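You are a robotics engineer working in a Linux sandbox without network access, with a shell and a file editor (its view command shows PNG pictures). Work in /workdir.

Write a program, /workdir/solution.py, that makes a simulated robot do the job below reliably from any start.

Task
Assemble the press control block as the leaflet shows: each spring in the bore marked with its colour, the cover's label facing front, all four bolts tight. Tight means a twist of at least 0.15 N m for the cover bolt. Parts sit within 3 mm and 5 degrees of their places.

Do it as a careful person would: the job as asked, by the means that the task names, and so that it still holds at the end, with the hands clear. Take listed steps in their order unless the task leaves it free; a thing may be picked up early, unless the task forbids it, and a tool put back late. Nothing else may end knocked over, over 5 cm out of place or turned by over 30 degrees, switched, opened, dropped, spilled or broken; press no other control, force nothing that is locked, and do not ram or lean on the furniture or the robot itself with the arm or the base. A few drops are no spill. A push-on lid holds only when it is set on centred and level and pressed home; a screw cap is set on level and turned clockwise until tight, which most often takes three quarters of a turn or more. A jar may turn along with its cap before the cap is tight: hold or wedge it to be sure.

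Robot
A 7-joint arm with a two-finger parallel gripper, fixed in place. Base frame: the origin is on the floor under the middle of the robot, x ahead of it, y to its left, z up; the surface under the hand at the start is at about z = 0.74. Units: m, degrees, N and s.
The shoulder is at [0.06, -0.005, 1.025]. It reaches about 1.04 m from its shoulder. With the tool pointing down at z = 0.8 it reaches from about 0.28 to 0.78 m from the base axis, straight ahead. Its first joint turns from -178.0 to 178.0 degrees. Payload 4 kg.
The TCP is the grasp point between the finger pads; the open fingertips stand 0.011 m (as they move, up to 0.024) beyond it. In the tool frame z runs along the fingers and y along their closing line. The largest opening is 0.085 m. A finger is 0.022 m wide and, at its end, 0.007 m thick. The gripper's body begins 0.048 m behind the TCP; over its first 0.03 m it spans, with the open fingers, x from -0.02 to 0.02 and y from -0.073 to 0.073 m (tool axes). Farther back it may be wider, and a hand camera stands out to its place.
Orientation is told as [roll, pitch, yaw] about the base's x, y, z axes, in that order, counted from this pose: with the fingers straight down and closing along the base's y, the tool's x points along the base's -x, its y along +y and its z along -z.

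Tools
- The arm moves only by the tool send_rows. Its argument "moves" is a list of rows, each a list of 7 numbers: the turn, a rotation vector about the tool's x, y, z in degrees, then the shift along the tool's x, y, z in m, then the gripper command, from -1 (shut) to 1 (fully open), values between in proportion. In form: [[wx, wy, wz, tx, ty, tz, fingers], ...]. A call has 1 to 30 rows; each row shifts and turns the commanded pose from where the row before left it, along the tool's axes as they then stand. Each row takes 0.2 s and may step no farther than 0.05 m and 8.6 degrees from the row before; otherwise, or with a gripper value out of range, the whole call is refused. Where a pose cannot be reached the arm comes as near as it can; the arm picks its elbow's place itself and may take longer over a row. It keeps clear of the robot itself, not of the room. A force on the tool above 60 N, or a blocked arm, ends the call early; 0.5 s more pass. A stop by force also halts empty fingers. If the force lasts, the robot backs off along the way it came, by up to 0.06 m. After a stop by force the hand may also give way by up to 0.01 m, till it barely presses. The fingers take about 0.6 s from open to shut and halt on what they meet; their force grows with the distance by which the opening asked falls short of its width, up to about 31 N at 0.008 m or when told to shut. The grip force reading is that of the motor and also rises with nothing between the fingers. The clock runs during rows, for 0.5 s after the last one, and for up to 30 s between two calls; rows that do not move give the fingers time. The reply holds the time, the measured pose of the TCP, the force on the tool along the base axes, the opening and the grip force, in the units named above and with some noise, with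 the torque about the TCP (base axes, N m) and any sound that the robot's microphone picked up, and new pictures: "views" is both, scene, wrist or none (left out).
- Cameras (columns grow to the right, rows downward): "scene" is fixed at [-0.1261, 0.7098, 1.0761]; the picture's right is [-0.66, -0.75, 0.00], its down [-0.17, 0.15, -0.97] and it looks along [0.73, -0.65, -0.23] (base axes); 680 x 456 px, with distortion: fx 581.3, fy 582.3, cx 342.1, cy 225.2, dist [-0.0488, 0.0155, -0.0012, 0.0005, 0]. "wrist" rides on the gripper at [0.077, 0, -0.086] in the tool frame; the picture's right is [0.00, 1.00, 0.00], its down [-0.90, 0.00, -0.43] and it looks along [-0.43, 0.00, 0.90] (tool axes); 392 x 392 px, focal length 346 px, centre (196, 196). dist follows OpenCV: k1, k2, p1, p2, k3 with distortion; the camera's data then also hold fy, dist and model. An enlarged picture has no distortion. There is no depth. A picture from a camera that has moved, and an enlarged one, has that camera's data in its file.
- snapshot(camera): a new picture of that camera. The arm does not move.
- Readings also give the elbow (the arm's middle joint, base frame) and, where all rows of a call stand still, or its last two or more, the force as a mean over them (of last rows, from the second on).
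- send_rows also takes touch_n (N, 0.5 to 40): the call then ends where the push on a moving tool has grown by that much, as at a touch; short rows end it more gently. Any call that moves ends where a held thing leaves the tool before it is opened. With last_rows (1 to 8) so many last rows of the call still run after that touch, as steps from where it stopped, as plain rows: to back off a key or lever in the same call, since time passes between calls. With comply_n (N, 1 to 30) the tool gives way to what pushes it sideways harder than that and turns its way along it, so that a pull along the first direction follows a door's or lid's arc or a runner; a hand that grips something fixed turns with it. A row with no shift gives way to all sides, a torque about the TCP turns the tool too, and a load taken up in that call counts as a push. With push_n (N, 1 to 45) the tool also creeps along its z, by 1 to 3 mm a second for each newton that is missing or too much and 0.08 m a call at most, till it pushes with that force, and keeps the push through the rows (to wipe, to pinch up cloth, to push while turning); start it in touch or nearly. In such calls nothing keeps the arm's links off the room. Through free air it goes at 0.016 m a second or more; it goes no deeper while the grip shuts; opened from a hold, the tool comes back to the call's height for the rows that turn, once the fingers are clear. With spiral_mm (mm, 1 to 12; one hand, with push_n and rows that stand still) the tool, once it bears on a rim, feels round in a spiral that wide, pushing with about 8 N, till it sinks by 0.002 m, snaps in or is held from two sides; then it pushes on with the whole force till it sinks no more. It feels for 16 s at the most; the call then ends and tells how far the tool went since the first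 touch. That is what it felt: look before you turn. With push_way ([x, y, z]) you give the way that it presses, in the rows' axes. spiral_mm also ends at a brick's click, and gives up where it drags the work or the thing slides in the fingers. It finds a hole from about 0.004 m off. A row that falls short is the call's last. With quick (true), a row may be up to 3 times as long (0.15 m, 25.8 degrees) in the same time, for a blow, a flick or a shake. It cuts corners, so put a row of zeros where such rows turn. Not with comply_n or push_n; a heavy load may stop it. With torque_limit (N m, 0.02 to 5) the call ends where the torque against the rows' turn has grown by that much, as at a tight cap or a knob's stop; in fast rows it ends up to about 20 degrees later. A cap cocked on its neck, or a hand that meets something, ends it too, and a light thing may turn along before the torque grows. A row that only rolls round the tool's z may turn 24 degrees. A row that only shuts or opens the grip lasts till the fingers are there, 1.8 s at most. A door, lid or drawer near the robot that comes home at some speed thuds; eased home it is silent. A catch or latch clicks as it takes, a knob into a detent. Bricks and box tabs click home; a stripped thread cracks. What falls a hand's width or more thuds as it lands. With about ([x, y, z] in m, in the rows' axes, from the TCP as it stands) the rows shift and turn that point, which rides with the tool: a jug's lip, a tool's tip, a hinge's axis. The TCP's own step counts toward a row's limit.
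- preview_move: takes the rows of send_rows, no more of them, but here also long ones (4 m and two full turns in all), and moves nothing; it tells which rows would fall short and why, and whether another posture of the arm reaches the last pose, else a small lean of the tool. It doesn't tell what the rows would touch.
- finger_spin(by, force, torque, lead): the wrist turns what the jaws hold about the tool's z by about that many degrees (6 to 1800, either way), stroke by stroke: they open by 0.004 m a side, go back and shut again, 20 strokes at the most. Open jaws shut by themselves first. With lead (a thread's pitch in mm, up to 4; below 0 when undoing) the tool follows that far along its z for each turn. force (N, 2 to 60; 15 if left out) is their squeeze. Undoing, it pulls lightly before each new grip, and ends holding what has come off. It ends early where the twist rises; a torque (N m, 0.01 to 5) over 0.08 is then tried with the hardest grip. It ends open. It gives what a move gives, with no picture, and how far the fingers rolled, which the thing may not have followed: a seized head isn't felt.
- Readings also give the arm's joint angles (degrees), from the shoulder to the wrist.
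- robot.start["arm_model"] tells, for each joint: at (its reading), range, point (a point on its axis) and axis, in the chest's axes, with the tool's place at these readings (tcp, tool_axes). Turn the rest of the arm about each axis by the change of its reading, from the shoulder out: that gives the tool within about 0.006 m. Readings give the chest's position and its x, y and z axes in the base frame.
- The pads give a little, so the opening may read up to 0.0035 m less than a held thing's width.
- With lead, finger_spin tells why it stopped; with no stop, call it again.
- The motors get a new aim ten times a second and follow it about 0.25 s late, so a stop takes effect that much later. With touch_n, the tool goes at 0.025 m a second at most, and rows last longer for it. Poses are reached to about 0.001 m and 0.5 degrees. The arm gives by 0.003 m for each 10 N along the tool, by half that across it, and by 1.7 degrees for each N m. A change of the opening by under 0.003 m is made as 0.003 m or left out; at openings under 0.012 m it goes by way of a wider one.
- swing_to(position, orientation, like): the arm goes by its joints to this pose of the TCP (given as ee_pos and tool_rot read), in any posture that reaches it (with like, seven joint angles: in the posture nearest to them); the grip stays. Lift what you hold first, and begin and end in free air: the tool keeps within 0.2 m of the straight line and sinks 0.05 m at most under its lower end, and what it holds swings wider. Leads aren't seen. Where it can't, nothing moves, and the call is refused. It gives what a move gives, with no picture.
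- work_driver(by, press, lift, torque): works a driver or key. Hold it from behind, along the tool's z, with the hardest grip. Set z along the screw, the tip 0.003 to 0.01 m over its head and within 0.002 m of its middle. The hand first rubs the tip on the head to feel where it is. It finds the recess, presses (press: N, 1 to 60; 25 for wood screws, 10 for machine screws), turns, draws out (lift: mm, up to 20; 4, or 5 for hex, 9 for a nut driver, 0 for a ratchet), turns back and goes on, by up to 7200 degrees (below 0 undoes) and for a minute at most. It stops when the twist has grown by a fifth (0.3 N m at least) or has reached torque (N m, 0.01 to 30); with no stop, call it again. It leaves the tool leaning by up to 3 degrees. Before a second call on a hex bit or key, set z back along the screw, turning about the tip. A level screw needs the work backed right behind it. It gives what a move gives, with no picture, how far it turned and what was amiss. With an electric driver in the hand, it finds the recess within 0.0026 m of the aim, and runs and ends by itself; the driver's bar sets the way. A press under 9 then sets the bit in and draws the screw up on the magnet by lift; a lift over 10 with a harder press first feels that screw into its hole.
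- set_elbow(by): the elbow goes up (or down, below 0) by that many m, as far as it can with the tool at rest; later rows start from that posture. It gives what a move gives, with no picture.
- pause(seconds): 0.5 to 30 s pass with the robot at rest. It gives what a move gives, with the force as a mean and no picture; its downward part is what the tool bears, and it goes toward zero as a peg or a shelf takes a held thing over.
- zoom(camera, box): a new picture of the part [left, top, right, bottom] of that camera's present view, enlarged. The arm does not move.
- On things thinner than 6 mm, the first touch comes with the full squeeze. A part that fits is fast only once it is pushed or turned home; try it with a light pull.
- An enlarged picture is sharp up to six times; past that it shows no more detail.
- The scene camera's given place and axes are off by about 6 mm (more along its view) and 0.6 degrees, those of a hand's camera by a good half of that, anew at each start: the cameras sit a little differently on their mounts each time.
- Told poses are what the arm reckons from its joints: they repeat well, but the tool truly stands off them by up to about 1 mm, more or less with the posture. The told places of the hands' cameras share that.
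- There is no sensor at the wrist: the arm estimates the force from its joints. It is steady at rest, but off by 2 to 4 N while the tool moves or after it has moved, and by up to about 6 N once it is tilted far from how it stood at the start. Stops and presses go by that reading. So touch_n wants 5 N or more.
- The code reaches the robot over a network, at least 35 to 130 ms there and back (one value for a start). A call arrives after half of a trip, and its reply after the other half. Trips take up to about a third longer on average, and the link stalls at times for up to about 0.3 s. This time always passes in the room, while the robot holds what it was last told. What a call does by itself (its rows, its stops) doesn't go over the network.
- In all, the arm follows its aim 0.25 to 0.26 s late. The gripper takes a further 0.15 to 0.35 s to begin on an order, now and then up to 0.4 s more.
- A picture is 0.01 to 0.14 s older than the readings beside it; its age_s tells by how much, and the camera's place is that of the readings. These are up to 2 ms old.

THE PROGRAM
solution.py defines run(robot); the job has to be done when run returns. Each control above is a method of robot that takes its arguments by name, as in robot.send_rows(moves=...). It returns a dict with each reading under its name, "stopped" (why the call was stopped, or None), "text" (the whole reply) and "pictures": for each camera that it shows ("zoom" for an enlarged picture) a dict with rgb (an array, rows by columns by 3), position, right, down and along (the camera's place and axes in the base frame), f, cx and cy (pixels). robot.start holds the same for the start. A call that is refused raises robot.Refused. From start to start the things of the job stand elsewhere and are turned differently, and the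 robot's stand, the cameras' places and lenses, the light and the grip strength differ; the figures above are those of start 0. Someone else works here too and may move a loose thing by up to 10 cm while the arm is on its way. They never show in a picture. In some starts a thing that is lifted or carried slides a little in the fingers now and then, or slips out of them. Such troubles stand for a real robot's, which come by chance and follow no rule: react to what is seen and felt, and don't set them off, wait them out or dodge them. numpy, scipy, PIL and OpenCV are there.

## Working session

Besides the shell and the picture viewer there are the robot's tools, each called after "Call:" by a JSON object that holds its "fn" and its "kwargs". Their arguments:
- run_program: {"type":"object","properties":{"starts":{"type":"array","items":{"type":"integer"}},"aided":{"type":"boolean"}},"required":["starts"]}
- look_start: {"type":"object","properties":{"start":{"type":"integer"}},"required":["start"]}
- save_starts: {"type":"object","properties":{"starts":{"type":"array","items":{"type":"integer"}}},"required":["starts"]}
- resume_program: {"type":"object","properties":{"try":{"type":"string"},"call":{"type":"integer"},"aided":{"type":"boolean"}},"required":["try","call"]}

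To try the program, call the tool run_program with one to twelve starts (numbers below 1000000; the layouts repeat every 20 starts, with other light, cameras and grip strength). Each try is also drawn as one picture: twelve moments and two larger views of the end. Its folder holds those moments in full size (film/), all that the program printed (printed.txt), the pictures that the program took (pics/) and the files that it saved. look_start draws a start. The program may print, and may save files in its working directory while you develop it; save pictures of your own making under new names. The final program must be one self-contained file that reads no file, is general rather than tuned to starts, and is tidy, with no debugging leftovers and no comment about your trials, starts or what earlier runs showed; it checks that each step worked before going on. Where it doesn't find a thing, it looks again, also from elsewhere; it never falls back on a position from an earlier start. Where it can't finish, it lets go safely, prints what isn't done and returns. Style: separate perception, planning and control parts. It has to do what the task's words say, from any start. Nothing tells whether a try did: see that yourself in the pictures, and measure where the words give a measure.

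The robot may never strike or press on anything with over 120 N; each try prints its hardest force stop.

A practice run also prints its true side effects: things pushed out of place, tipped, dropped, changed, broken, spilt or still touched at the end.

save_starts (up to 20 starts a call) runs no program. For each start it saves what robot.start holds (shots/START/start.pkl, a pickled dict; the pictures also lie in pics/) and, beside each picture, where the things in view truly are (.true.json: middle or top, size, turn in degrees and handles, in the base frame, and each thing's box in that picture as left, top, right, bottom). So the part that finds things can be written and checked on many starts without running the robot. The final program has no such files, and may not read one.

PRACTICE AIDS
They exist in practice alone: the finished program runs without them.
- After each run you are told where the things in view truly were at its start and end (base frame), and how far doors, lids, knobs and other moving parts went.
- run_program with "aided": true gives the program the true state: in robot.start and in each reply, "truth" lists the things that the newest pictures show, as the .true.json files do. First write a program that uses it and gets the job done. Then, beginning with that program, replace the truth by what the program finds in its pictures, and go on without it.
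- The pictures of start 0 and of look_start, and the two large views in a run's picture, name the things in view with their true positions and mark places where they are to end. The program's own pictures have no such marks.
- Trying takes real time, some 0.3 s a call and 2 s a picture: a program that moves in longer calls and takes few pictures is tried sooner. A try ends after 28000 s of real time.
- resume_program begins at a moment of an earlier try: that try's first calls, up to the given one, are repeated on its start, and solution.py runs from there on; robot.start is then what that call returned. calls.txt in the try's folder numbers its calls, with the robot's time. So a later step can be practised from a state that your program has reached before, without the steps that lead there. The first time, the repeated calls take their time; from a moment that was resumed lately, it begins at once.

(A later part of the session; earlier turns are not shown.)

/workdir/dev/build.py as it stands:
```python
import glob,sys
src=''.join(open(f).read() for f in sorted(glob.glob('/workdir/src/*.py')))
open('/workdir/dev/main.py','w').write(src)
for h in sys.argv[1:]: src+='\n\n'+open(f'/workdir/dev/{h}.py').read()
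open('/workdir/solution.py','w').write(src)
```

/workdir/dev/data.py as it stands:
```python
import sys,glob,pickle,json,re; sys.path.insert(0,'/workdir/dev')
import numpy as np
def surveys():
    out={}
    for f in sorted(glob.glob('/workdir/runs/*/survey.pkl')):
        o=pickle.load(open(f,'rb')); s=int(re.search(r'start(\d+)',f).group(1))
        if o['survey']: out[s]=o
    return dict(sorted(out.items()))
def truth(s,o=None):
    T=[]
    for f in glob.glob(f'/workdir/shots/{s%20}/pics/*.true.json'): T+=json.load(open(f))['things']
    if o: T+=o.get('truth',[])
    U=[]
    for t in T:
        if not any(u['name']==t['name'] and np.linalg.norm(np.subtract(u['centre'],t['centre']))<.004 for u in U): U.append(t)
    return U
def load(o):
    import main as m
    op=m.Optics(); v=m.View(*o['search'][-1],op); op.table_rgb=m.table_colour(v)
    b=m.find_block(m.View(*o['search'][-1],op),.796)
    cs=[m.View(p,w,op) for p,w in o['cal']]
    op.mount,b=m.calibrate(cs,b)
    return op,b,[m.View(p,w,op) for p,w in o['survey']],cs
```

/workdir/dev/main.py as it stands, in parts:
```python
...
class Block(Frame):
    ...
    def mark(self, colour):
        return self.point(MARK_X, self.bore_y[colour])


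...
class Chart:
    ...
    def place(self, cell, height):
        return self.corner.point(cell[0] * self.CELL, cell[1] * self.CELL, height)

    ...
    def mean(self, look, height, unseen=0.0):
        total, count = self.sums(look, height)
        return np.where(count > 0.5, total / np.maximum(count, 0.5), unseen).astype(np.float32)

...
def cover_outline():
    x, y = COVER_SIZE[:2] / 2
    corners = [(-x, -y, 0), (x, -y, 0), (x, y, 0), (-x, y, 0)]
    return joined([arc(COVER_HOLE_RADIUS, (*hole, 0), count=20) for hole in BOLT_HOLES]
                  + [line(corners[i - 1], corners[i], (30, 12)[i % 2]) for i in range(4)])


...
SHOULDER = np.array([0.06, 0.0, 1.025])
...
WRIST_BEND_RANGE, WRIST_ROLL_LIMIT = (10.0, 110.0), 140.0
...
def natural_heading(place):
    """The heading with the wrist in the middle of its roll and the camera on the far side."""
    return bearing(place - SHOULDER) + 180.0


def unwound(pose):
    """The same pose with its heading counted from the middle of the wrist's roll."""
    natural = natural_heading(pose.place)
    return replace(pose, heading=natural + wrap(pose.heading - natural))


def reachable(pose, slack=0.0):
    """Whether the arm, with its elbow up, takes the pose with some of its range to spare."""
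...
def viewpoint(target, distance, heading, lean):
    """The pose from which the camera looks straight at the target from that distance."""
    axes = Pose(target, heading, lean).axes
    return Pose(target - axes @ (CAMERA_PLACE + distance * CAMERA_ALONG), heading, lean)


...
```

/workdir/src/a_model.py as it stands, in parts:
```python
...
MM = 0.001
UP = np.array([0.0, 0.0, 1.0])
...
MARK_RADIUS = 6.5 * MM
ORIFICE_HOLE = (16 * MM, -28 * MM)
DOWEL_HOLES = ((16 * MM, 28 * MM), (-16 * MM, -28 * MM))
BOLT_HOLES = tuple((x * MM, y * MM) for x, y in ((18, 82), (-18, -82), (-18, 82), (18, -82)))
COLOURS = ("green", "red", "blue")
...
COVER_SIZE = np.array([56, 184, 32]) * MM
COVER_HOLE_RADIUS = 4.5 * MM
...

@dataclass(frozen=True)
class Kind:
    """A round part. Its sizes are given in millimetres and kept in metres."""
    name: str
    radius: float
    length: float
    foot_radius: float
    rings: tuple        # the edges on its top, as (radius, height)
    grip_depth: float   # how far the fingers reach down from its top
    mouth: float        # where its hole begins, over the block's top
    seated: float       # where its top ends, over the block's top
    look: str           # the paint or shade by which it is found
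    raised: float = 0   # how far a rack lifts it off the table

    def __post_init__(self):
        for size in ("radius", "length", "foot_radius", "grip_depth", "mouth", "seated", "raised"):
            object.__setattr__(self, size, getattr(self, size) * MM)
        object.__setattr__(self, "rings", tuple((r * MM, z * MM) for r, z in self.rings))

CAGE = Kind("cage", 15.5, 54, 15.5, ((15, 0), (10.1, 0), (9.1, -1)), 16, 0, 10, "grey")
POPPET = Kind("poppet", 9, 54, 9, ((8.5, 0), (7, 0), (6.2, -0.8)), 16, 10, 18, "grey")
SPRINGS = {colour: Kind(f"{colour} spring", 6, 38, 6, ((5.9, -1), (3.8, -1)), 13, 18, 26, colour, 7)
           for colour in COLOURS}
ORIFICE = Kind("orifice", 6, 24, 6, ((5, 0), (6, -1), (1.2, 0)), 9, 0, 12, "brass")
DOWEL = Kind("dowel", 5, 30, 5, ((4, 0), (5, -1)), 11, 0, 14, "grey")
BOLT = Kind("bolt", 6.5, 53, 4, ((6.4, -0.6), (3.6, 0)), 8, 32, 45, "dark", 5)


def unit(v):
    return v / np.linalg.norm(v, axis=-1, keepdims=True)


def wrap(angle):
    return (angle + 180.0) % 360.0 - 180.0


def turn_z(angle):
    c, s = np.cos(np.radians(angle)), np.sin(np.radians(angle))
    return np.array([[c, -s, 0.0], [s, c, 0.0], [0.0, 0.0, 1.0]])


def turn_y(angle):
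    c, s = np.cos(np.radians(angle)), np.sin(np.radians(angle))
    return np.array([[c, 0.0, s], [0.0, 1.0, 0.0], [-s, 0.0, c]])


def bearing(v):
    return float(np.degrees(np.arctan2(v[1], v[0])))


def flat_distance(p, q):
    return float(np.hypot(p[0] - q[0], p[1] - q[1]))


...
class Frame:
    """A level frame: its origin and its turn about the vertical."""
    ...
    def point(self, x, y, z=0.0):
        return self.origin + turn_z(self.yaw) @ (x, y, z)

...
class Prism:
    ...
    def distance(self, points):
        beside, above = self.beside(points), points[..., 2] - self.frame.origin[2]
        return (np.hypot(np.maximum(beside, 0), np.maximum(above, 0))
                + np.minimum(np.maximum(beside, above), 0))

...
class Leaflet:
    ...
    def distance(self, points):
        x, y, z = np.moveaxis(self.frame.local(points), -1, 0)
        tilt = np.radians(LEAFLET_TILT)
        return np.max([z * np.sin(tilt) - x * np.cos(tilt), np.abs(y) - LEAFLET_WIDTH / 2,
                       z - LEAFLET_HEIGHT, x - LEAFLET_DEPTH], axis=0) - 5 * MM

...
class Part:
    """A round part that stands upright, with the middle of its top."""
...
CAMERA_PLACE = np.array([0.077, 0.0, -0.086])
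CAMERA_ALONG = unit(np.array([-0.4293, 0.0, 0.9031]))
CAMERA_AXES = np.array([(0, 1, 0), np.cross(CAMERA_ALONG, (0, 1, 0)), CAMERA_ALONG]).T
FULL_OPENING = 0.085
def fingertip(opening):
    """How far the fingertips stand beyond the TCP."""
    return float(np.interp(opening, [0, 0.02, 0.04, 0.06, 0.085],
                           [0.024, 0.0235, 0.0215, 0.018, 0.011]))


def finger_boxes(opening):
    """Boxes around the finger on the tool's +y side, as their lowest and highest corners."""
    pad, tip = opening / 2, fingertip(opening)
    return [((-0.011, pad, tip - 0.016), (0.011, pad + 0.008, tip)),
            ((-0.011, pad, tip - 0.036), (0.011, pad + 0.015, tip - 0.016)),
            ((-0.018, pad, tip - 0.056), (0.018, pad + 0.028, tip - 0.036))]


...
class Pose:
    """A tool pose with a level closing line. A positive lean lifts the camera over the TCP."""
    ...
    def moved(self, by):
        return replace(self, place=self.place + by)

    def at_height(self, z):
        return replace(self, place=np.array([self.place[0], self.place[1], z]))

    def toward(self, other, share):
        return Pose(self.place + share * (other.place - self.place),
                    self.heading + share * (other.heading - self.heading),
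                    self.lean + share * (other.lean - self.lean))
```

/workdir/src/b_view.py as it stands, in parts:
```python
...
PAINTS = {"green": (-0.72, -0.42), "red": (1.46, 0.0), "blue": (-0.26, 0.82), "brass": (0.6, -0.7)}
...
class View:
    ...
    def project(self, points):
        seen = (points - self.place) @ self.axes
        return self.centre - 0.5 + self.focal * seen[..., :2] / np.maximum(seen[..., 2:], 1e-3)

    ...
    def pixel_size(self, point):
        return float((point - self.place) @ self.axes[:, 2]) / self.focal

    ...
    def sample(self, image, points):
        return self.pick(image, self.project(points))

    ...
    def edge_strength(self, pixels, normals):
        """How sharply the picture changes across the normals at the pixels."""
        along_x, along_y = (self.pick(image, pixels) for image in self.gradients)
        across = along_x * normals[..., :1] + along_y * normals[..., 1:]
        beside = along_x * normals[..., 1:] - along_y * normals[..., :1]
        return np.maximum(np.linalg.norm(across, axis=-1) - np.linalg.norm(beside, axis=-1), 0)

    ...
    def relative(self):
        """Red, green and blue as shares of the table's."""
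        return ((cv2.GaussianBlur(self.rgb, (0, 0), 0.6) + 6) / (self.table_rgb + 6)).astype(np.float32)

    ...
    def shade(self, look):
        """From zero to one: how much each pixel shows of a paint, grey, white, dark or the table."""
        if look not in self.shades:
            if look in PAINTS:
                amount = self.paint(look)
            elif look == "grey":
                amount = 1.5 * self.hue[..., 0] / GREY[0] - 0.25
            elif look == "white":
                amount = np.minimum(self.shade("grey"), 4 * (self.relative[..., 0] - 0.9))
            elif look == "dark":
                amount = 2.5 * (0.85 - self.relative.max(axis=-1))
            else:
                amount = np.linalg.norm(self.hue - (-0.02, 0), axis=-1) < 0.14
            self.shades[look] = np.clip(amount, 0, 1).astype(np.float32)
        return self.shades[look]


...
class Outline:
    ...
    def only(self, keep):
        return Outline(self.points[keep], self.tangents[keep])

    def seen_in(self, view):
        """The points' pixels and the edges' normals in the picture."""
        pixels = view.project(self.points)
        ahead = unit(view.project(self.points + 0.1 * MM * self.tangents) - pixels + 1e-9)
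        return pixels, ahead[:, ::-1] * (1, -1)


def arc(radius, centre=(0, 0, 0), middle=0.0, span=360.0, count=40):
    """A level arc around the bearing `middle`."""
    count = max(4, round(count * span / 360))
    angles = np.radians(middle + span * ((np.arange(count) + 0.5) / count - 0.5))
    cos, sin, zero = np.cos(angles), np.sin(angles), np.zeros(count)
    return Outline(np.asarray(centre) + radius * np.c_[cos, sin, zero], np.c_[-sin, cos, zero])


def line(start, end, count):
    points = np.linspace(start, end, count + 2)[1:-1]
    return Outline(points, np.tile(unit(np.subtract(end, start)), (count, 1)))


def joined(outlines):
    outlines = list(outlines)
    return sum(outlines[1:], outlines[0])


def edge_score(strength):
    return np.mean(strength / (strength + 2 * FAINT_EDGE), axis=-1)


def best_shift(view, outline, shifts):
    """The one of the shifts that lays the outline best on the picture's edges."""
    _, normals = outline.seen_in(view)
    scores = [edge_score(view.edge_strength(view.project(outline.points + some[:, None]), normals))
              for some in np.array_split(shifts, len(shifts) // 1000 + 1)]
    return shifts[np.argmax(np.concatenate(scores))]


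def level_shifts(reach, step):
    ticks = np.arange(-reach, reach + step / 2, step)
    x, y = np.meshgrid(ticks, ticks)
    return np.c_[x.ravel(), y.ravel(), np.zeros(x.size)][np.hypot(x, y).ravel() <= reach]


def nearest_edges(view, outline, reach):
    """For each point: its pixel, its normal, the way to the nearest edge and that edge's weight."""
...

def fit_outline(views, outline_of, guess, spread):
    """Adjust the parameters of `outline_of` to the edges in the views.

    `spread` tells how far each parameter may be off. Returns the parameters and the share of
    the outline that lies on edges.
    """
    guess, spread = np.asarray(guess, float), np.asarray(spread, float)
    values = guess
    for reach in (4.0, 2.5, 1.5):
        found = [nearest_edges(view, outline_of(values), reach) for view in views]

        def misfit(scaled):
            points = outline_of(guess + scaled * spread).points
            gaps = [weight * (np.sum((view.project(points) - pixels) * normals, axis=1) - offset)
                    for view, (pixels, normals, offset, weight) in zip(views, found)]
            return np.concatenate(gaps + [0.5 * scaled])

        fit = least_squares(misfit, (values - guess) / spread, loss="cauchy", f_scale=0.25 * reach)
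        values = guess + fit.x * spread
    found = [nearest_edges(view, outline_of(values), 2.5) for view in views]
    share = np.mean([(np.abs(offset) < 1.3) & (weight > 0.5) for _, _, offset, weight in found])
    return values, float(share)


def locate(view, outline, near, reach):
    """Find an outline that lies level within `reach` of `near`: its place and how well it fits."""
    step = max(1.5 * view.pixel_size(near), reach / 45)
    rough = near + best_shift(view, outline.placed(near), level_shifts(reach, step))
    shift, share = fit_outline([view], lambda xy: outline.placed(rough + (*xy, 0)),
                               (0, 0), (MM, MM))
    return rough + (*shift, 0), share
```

```bash
cd /workdir; python3 - <<'E'
p='src/b_view.py'; s=open(p).read()
s=s.replace("amount = 2.5 * (0.85 - self.relative.max(axis=-1))","amount = np.minimum(2 * self.shade(\"grey\"), 2.5 * (0.85 - self.relative.max(axis=-1)))")
a=s.index('def best_shift'); b=s.index('def level_shifts')
s=s[:a]+'''def shift_scores(view, outline, shifts):
    """How well the outline lies on the picture's edges after each of the shifts."""
    _, normals = outline.seen_in(view)
    return np.concatenate(
        [edge_score(view.edge_strength(view.project(outline.points + some[:, None]), normals))
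         for some in np.array_split(shifts, len(shifts) // 1000 + 1)])


'''+s[b:]
s=s.replace('''    rough = near + best_shift(view, outline.placed(near), level_shifts(reach, step))
''','''    shifts = level_shifts(reach, step)
    rough = near + shifts[np.argmax(shift_scores(view, outline.placed(near), shifts))]
''')
s=s.replace('''    found = [nearest_edges(view, outline_of(values), 2.5) for view in views]
    share = np.mean([(np.abs(offset) < 1.3) & (weight > 0.5) for _, _, offset, weight in found])
    return values, float(share)
''','''    return values, float(np.mean([share_on_edges(view, outline_of(values)) for view in views]))
''')
s=s.replace('''def fit_outline(''','''def share_on_edges(view, outline):
    _, _, offset, weight = nearest_edges(view, outline, 2.5)
    return np.mean((np.abs(offset) < 1.3) & (weight > 0.5))


def fit_outline(''')
open(p,'w').write(s)
p='src/a_model.py'; s=open(p).read()
s=s.rstrip('\n')+'''


@dataclass
class Grip:
    """How a thing sits in the hand: the lean at which it is upright, and where its top then is
    from the TCP, in level axes turned by the tool's heading."""
    lean: float
    offset: np.ndarray

    def pose(self, top, heading):
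        return Pose(top - turn_z(heading) @ self.offset, heading, self.lean)

    def top(self, pose):
        return pose.place + turn_z(pose.heading) @ turn_y(pose.lean - self.lean) @ self.offset


'''
open(p,'w').write(s)
E
cat > src/e_close.py <<'E'
# ---- Close looks ----

SURE_FIT = 0.5


def top_outline(kind):
    return joined(arc(radius, (0, 0, z), count=36) for radius, z in kind.rings)


def locate_part(view, part, reach):
    """The part's top, if the part stands within `reach` of where it was last seen."""
    kind = part.kind
    top, share = locate(view, top_outline(kind), part.top, reach)
    face = top + arc(0.75 * kind.radius).points
    painted = kind.look not in PAINTS or view.sample(view.shade(kind.look), face).mean() > 0.3
    trace("locate", kind.name, share=share, moved=(top - part.top) / MM, painted=painted)
    return top if share > SURE_FIT and painted else None


def seated_height(view, kind, hole):
    """How far over the given place the top of a part in that hole is; None if there is none."""
    outline = top_outline(kind)
    step = 1.5 * view.pixel_size(hole)
    beside = unit(np.cross(UP, view.place - hole))
    shifts = np.array([beside * aside + UP * z for aside in np.arange(-1.5 * MM, 1.6 * MM, step)
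                       for z in np.arange(-8 * MM, 40 * MM, 1.5 * step)])
    rough = shifts[np.argmax(shift_scores(view, outline.placed(hole), shifts))]
    shift, share = fit_outline([view], lambda shift: outline.placed(hole + shift),
                               rough, (0.3 * MM, 0.3 * MM, 2 * MM))
    trace("seated", kind.name, share=share, shift=shift / MM)
    return shift[2] if share > 0.8 * SURE_FIT else None


def locate_cover(view, cover, reach):
    """The cover's frame, if the cover lies within `reach` of the given one."""
    outline = cover_outline()
    outline = outline.only(view.sample(
        view.clear, outline.placed(cover.origin, turn_z(cover.yaw)).points) > 0.9)
    if len(outline.points) < 40:
        return None
    shifts = level_shifts(reach, 1.5 * view.pixel_size(cover.origin))
    yaws = cover.yaw + np.arange(-2.5, 2.6, 0.5)
    scores = [shift_scores(view, outline.placed(cover.origin, turn_z(yaw)), shifts) for yaw in yaws]
    yaw, shift = np.unravel_index(np.argmax(scores), np.shape(scores))
    values, share = fit_outline([view], lambda v: outline.placed(v[:3], turn_z(v[3])),
                                (*cover.origin + shifts[shift], yaws[yaw]), (MM, MM, 2 * MM, 1))
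    trace("cover", share=share, moved=(values[:3] - cover.origin) / MM, yaw=values[3] - cover.yaw)
    return Frame(values[:3], values[3]) if share > SURE_FIT else None


def locate_hole(view, near):
    """The mouth of the cover's bolt hole near that place, if it is seen."""
    mouth, share = locate(view, arc(COVER_HOLE_RADIUS), near, 3 * MM)
    trace("hole", share=share, moved=(mouth - near) / MM)
    return mouth if share > SURE_FIT else None


def flank_outline(kind, camera):
    """The foot and the sides of an upright part, as a camera at that place from its top sees them."""
    radius, away = kind.foot_radius, np.hypot(*camera[:2])
    if away < radius + 4 * MM:
        return None
    graze, foot = np.degrees(np.arccos(radius / away)), 0.7 * MM - kind.length
    outline = arc(radius, (0, 0, foot), bearing(camera), 1.6 * graze, count=60)
    for side in (1, -1):
        x, y, _ = turn_z(bearing(camera) + side * graze) @ (radius, 0, 0)
        outline += line((x, y, -kind.grip_depth - 4 * MM), (x, y, foot), 8)
    return outline


def measure_grip(view, pose, grip, face, flank=None):
    """How the held thing now sits in the hand; None if it isn't seen there.

    `face` and `flank` outline its top and its lower part, in level axes turned by the heading.
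    The thing can only slide in the plane of the pads and tilt about their closing line.
    """
    top, axes = grip.top(pose), turn_z(pose.heading)
    whole = face + flank if flank else face

    def placed(outline, values):
        return outline.placed(top + axes @ values[:3],
                              axes @ turn_y(pose.lean - grip.lean + values[3]))

    def search(reach, sinks, sides, tilts):
        step = 1.5 * view.pixel_size(top)
        shifts = np.array(list(product(np.arange(-reach, reach, step), sides, sinks)))
        scores = [shift_scores(view, placed(face, (0, 0, 0, tilt)), shifts @ axes.T) for tilt in tilts]
        tilt, shift = np.unravel_index(np.argmax(scores), np.shape(scores))
        values = np.r_[shifts[shift], tilts[tilt]]
        if flank:
            tilts = np.arange(min(tilts) - 2, max(tilts) + 2, 0.25)
            values[3] = max(tilts, key=lambda tilt: shift_scores(
                view, placed(whole, (*values[:3], tilt)), np.zeros((1, 3)))[0])
        return fit_outline([view], lambda values: placed(whole, values), values,
                           (MM, MM, 0.5 * MM, 1))

    values, share = search(1.5 * MM, (0,), np.arange(-4, 5) * 0.2 * MM, (0,))
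    first = share
    if share < 0.75:
        slid = search(9 * MM, np.arange(-13, 4) * MM, (values[1],),
                      np.arange(-24, 25, 4.0) if flank else np.arange(-12, 13, 1.5))
        if slid[1] > share + 0.08:
            values, share = slid
    trace("grip", first=first, share=share, shift=values[:3] / MM, tilt=values[3])
    if share < 0.7 * SURE_FIT:
        return None
    lean = grip.lean - values[3]
    return Grip(lean, turn_y(lean - pose.lean) @ ((top - pose.place) @ axes + values[:3]))


E
cat > src/g_plan.py <<'E'
# ---- Clearance ----

ROOMY, CRAMPED = 6 * MM, 1.5 * MM
FINGER_GAP = 4 * MM
TRAVEL_HEIGHT = 0.185
LEANS = (0, 10, 18, 25, 31, 37, 43)


def hand_spheres(opening):
    """Spheres that cover the hand, as rows of x, y, z and radius in the tool's frame."""
    spheres = [(x, side * y, z, 0) for low, high in finger_boxes(opening) for side in (1, -1)
               for x, y, z in product(*map(np.linspace, low, high, (6, 3, 3)))]
    for half, z in ((opening / 2 + 0.031, -0.048), (max(0.066, opening / 2 + 0.031), -0.065)):
        spheres += [(x, y, z, 0) for x in (-0.02, 0, 0.02) for y in np.linspace(-half, half, 11)]
    spheres += [(0, 0, z, 0.05) for z in (-0.12, -0.16, -0.2, -0.25, -0.31)]
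    return np.array(spheres + [(0.083, 0, -0.098, 0.033), (0.05, 0, -0.125, 0.025)])


def load_spheres(grip, spheres):
    """The spheres of an upright held thing, given from its top, in the tool's frame."""
    spheres = np.array(spheres, float)
    spheres[:, :3] = (spheres[:, :3] + grip.offset) @ Pose(UP, 0, grip.lean).axes
    return spheres


def clearance(poses, spheres, solids, table):
    """For each pose, how near the spheres come to the solids or the table."""
    points = np.array([pose.place + spheres[:, :3] @ pose.axes.T for pose in poses])
    gaps = points[..., 2] - table
    for solid in solids:
        gaps = np.minimum(gaps, solid.distance(points))
    return (gaps - spheres[:, 3]).min(axis=1)


def in_sight(pose, opening, point, radius):
    """Whether the camera sees a disc at that point past the fingers and what they hold."""
    rim = (point + arc(radius + 3 * MM, count=8).points - pose.place) @ pose.axes
    seen = (rim - CAMERA_PLACE) @ CAMERA_AXES
    rays = CAMERA_PLACE + np.linspace(0.2, 1, 60)[:, None, None] * (rim - CAMERA_PLACE)
    rays[..., 1] = np.abs(rays[..., 1])
    return np.all(np.abs(seen[:, :2]) < 0.52 * seen[:, 2:]) and not any(
        np.all((rays >= (low[0], 0, low[2])) & (rays <= high), axis=-1).any()
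        for low, high in finger_boxes(opening))


# ---- Routes ----

def polar(pose):
    """Bearing, radius and height about the shoulder, then the wrist's roll and the lean."""
    natural = natural_heading(pose.place)
    return np.array([natural - 180, flat_distance(pose.place, SHOULDER), pose.place[2],
                     pose.heading - natural, pose.lean])


def from_polar(angle, radius, z, roll, lean):
    return Pose(SHOULDER * (1, 1, 0) + turn_z(angle) @ (radius, 0, z), angle + 180 + roll, lean)


def sweep(start, goal):
    """Poses on the arc about the shoulder from one pose to the other."""
    count = int(max(np.linalg.norm(goal.place - start.place) / 0.042,
                    np.hypot(goal.heading - start.heading, goal.lean - start.lean) / 7)) + 1
    return [from_polar(*values) for values in np.linspace(polar(start), polar(goal), count + 1)[1:]]


def climb(pose, height, widest):
    """Poses that lead straight up from the pose, then inward as far as the reach demands."""
    poses = [pose.at_height(z) for z in np.arange(pose.place[2], height, 0.01)]
    poses = [pose for pose in poses if reachable(pose, slack=5 * MM)][-1:]
    angle, radius, z, roll, lean = polar(pose)
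    for inner in np.arange(min(radius, widest), 0.25, -0.01):
        top = from_polar(angle, inner, max(z, height), roll, lean)
        if reachable(top):
            return poses + [top] if inner < radius else [top]
    return poses + [pose.at_height(max(z, height))]


def plan_route(bench, start, goal, spheres):
    """Poses that lead up, over everything on the bench and down to the goal."""
    solids, table = bench.solids(), bench.block.table
    best = (-np.inf, None)
    for lift, widest in ((0, 1), (0, 0.62), (0, 0.48), (0.07, 0.48), (0.15, 1), (0.15, 0.42)):
        up, down = (climb(pose, table + TRAVEL_HEIGHT + lift, widest) for pose in (start, goal))
        route = up + sweep(up[-1], down[-1]) + down[-2::-1] + [goal]
        stations = [a.toward(b, share) for a, b in zip(route, route[1:-1]) for share in (0, 0.5, 1)]
        room = clearance(stations or route, spheres, solids, table).min()
        room -= 0.004 * sum(not reachable(pose, slack=8 * MM) for pose in route)
        if room > 0.012:
            return route
        if room > best[0]:
            best = room, route
    return best[1]


# ---- Grasps and placings ----

def headings_at(place, step=10):
    return natural_heading(place) + np.arange(-130, 131, step)


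def roll_of(pose):
    return abs(pose.heading - natural_heading(pose.place))


def top_grip(width, depth, lean, ahead=0.0):
    """The grip whose pads cover `depth` of an upright thing, `ahead` of its middle."""
    along = Pose(UP, 0, lean).axes[:, 2]
    pads = fingertip(width) - depth / 2 * np.cos(np.radians(lean))
    return Grip(lean, pads * along + (ahead, 0, depth / 2))


def workable(pose, rise):
    """Whether the arm takes the pose and can go straight up from it."""
    return roll_of(pose) < WRIST_ROLL_LIMIT and all(
        reachable(pose.moved(UP * z)) for z in (0, rise))


@dataclass
class Seat:
    """A place for a part: a hole in the block's frame, or the cover's hole over it."""
    kind: Kind
    hole: tuple
    name: str

    def top(self, block):
        return block.point(*self.hole, self.kind.seated + BOLT_THREAD * (self.kind is BOLT))

    def hover(self, block):
        """Where the part's top is while the camera checks the hole and the grip."""
        clear = 0.066 if self.kind is BOLT else 0.036
        return block.point(*self.hole, clear + self.kind.length)


def plan_placing(bench, seat, grip):
    """The heading for putting the part in, how far over its seat it is let go, and the cost."""
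    block, kind = bench.block, seat.kind
    top, width = seat.top(block), 2 * kind.radius
    spheres = hand_spheres(width + 1.5 * FINGER_GAP)
    solids = [solid for solid in bench.solids() if solid.distance(top) < 0.15]
    highest = block.origin[2] + kind.mouth + kind.length - 6 * MM - top[2]
    drops = np.arange(MM, min(highest, 0.024), 1.5 * MM)
    best = None
    for heading in headings_at(top):
        hover = grip.pose(seat.hover(block), heading)
        if not (reachable(hover) and reachable(grip.pose(top, heading))):
            continue
        if kind is not BOLT and not any(in_sight(hover, width, block.mark(colour), MARK_RADIUS)
                                        for colour in COLOURS):
            continue
        room = clearance([grip.pose(top + UP * drop, heading) for drop in drops],
                         spheres, solids, block.table)
        for drop in drops[room > 2.5 * MM][:1]:
            askew = abs(wrap(2 * (heading - block.yaw - 90))) / 2
            cost = 0.3 * drop / MM + 0.03 * askew + 0.01 * roll_of(hover)
            if best is None or cost < best[2]:
                best = heading, drop, cost
    return best


def plan_grasp(bench, part, leans):
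    """The best grasp of the part among those leans, which come with their costs.

    Returns its cost, its heading and the grip; None if there is no room.
    """
    kind, width = part.kind, 2 * part.kind.radius
    others = replace(bench, parts=[other for other in bench.parts if other is not part])
    solids = [solid for solid in others.solids() if solid.distance(part.top) < 0.2]
    options = [(top_grip(width, kind.grip_depth, lean), heading, cost)
               for lean, cost in leans.items() for heading in headings_at(part.top)]
    options = [(grip, heading, cost) for grip, heading, cost in options
               if workable(grip.pose(part.top, heading), 0.07)]
    if not options:
        return None
    poses = [grip.pose(part.top, heading) for grip, heading, _ in options]
    room = clearance(poses, hand_spheres(width + 2 * FINGER_GAP), solids, bench.block.table)
    costs = [cost + 0.12 * pose.lean + 0.015 * roll_of(pose) + 2 * max(ROOMY - gap, 0) / MM
             + 0.1 * max(0.02 - gap, 0) / MM for (_, _, cost), pose, gap in zip(options, poses, room)]
    best = np.argmin(np.where(room > CRAMPED, costs, np.inf))
    return (costs[best], options[best][1], options[best][0]) if room[best] > CRAMPED else None


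def plan_transfer(bench, seat):
    """The part that is best taken for the seat, with its grasp's heading and grip; or None."""
    kind = seat.kind
    placings = {lean: plan_placing(bench, seat, top_grip(2 * kind.radius, kind.grip_depth, lean))
                for lean in LEANS}
    leans = {lean: placing[2] for lean, placing in placings.items() if placing}
    loose = [part for part in bench.parts
             if part.kind is kind and bench.block.solid.beside(part.top) > 0]
    plans = [(grasp, part) for part in loose if (grasp := plan_grasp(bench, part, leans))]
    if not plans:
        return None
    (_, heading, grip), part = min(plans, key=lambda plan: plan[0][0])
    return part, heading, grip


def plan_cover(bench):
    """The grip for the cover and the tool's heading from the cover's yaw; None if there is no room."""
    cover, block = bench.cover, bench.block
    seat = block.point(0, 0, COVER_SIZE[2])
    solids = replace(bench, cover=None).solids()
    best = None
    for lean, turn in product((0, 10, 18, 25, -10), (90, -90)):
        grip = top_grip(COVER_SIZE[0], 0.02, lean, ahead=0.01)
        take = unwound(grip.pose(cover.origin, cover.yaw + turn))
        put = unwound(grip.pose(seat, block.yaw + turn))
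        if not (reachable(take) and reachable(take.moved(UP * 0.08)) and roll_of(take) < 165
                and workable(put, 0.06)):
            continue
        for gap in (7 * MM, 3 * MM):
            room = clearance([take], hand_spheres(COVER_SIZE[0] + 2 * gap), solids, block.table)[0]
            cost = 0.2 * abs(lean) + 0.03 * roll_of(take) + (2 * max(ROOMY - room, 0) - gap / 2) / MM
            if room > CRAMPED and (best is None or cost < best[0]):
                best = cost, grip, turn, gap
    return best and best[1:]


def side_views(bench, cover):
    """Views from which one of the cover's long sides is seen, the easiest first."""
    poses = []
    for turn, lean in product(range(0, 360, 20), (0, 12, 40, 52)):
        pose = unwound(viewpoint(cover.point(0, 0, -0.016), 0.27, cover.yaw + turn, lean))
        facing = abs(pose.axes @ CAMERA_ALONG @ turn_z(cover.yaw)[:, 0])
        if facing > 0.2 and workable(pose, 0):
            poses.append((0.004 * roll_of(pose) - min(facing, 0.4), pose))
    poses = [pose for _, pose in sorted(poses, key=lambda entry: entry[0])]
    room = clearance(poses, hand_spheres(FULL_OPENING), bench.solids(), bench.block.table)
    return [pose for pose, gap in zip(poses, room) if gap > 0.02]


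E
python3 - <<'E'
p='/workdir/src/a_model.py'; s=open(p).read()
s=s.replace('''32, 45, "dark", 5)
''','''32, 40, "dark", 5)
BOLT_PITCH, BOLT_THREAD = 1.25 * MM, 5 * MM
''')
s=s.replace('''def unit(v):''','''def trace(*words, **values):
    pass


def unit(v):''')
open(p,'w').write(s)
E
python3 dev/build.py; cd dev; python3 check_survey.py >/dev/null; cat > check_plan.py <<'E'
from data import *; from main import *; import time
B=pickle.load(open('benches.pkl','rb'))
for s,bench in B.items():
    if len(sys.argv)>1 and str(s) not in sys.argv[1:]: continue
    b=bench.block; out=[]; t0=time.time(); worst=1
    seats=[Seat(k,(0,b.bore_y[c]),'') for k in (CAGE,POPPET) for c in COLOURS]+[Seat(SPRINGS[c],(0,b.bore_y[c]),'') for c in COLOURS]+[Seat(ORIFICE,ORIFICE_HOLE,'')]+[Seat(DOWEL,h,'') for h in DOWEL_HOLES]+[None]+[Seat(BOLT,h,'') for h in BOLT_HOLES]
    for seat in seats:
        if seat is None:
            p=plan_cover(bench); out.append('C%d/%d/%d/v%d'%(p[0].lean,p[1],p[2]*1000,len(side_views(bench,bench.cover))) if p else 'NOCOVER'); bench.cover=Frame(b.point(0,0,.032),b.yaw); continue
        p=plan_transfer(bench,seat)
        if not p: out.append('FAIL'+seat.kind.name); continue
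        part,h,grip=p; pl=plan_placing(bench,seat,grip); bench.parts.remove(part); w=2*seat.kind.radius
        take=grip.pose(part.top,h); room=clearance([take],hand_spheres(w+.008),bench.solids(),b.table)[0]
        sp=np.vstack([hand_spheres(w),load_spheres(grip,[(0,0,-z,seat.kind.radius) for z in np.linspace(0,seat.kind.length-seat.kind.radius,4)])])
        r=plan_route(bench,take,grip.pose(seat.hover(b),pl[0]),sp); rr=clearance(r[:-1],sp,bench.solids(),b.table).min(); worst=min(worst,rr)
        out.append('%d%s%s%s'%(grip.lean,'!%d'%(room*1000) if room<.006 else '','d%d'%(pl[1]*1000) if pl[1]>.013 else '','U' if not all(reachable(q,.008) for q in r) else ''))
        bench.parts.append(Part(seat.kind,seat.top(b)))
    print(s,'%.0fs'%(time.time()-t0),'%.0f'%(worst*1000),*out)
E
python3 check_plan.py
```

```text
0 11s 1000 FAILcage FAILcage FAILcage FAILpoppet FAILpoppet FAILpoppet FAILgreen spring FAILred spring FAILblue spring FAILorifice FAILdowel FAILdowel C0/90/7/v22 FAILbolt FAILbolt FAILbolt FAILbolt
1 15s 1000 FAILcage FAILcage FAILcage FAILpoppet FAILpoppet FAILpoppet FAILgreen spring FAILred spring FAILblue spring FAILorifice FAILdowel FAILdowel C0/90/7/v23 FAILbolt FAILbolt FAILbolt FAILbolt
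2 12s 1000 FAILcage FAILcage FAILcage FAILpoppet FAILpoppet FAILpoppet FAILgreen spring FAILred spring FAILblue spring FAILorifice FAILdowel FAILdowel C0/90/7/v19 FAILbolt FAILbolt FAILbolt FAILbolt
3 12s 1000 FAILcage FAILcage FAILcage FAILpoppet FAILpoppet FAILpoppet FAILgreen spring FAILred spring FAILblue spring FAILorifice FAILdowel FAILdowel C0/90/7/v19 FAILbolt FAILbolt FAILbolt FAILbolt
4 10s 1000 FAILcage FAILcage FAILcage FAILpoppet FAILpoppet FAILpoppet FAILgreen spring FAILred spring FAILblue spring FAILorifice FAILdowel FAILdowel C0/-90/7/v21 FAILbolt FAILbolt FAILbolt FAILbolt
5 11s 1000 FAILcage FAILcage FAILcage FAILpoppet FAILpoppet FAILpoppet FAILgreen spring FAILred spring FAILblue spring FAILorifice FAILdowel FAILdowel C0/90/7/v20 FAILbolt FAILbolt FAILbolt FAILbolt
6 12s 1000 FAILcage FAILcage FAILcage FAILpoppet FAILpoppet FAILpoppet FAILgreen spring FAILred spring FAILblue spring FAILorifice FAILdowel FAILdowel C0/-90/7/v21 FAILbolt FAILbolt FAILbolt FAILbolt
7 13s 1000 FAILcage FAILcage FAILcage FAILpoppet FAILpoppet FAILpoppet FAILgreen spring FAILred spring FAILblue spring FAILorifice FAILdowel FAILdowel C0/90/7/v19 FAILbolt FAILbolt FAILbolt FAILbolt
8 10s 1000 FAILcage FAILcage FAILcage FAILpoppet FAILpoppet FAILpoppet FAILgreen spring FAILred spring FAILblue spring FAILorifice FAILdowel FAILdowel C0/-90/3/v22 FAILbolt FAILbolt FAILbolt FAILbolt
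9 13s 1000 FAILcage FAILcage FAILcage FAILpoppet FAILpoppet FAILpoppet FAILgreen spring FAILred spring FAILblue spring FAILorifice FAILdowel FAILdowel C0/90/7/v18 FAILbolt FAILbolt FAILbolt FAILbolt
10 11s 1000 FAILcage FAILcage FAILcage FAILpoppet FAILpoppet FAILpoppet FAILgreen spring FAILred spring FAILblue spring FAILorifice FAILdowel FAILdowel C0/90/7/v19 FAILbolt FAILbolt FAILbolt FAILbolt
11 12s 1000 FAILcage FAILcage FAILcage FAILpoppet FAILpoppet FAILpoppet FAILgreen spring FAILred spring FAILblue spring FAILorifice FAILdowel FAILdowel C0/-90/7/v18 FAILbolt FAILbolt FAILbolt FAILbolt
12 15s 1000 FAILcage FAILcage FAILcage FAILpoppet FAILpoppet FAILpoppet FAILgreen spring FAILred spring FAILblue spring FAILorifice FAILdowel FAILdowel C0/90/7/v28 FAILbolt FAILbolt FAILbolt FAILbolt
13 14s 1000 FAILcage FAILcage FAILcage FAILpoppet FAILpoppet FAILpoppet FAILgreen spring FAILred spring FAILblue spring FAILorifice FAILdowel FAILdowel C0/-90/7/v21 FAILbolt FAILbolt FAILbolt FAILbolt
14 13s 1000 FAILcage FAILcage FAILcage FAILpoppet FAILpoppet FAILpoppet FAILgreen spring FAILred spring FAILblue spring FAILorifice FAILdowel FAILdowel C0/90/7/v20 FAILbolt FAILbolt FAILbolt FAILbolt
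15 10s 1000 FAILcage FAILcage FAILcage FAILpoppet FAILpoppet FAILpoppet FAILgreen spring FAILred spring FAILblue spring FAILorifice FAILdowel FAILdowel C0/-90/7/v18 FAILbolt FAILbolt FAILbolt FAILbolt
16 13s 1000 FAILcage FAILcage FAILcage FAILpoppet FAILpoppet FAILpoppet FAILgreen spring FAILred spring FAILblue spring FAILorifice FAILdowel FAILdowel C0/90/7/v27 FAILbolt FAILbolt FAILbolt FAILbolt
17 17s 1000 FAILcage FAILcage FAILcage FAILpoppet FAILpoppet FAILpoppet FAILgreen spring FAILred spring FAILblue spring FAILorifice FAILdowel FAILdowel C0/90/7/v21 FAILbolt FAILbolt FAILbolt FAILbolt
18 9s 1000 FAILcage FAILcage FAILcage FAILpoppet FAILpoppet FAILpoppet FAILgreen spring FAILred spring FAILblue spring FAILorifice FAILdowel FAILdowel C0/90/7/v23 FAILbolt FAILbolt FAILbolt FAILbolt
19 8s 1000 FAILcage FAILcage FAILcage FAILpoppet FAILpoppet FAILpoppet FAILgreen spring FAILred spring FAILblue spring FAILorifice FAILdowel FAILdowel C0/90/7/v23 FAILbolt FAILbolt FAILbolt FAILbolt
```

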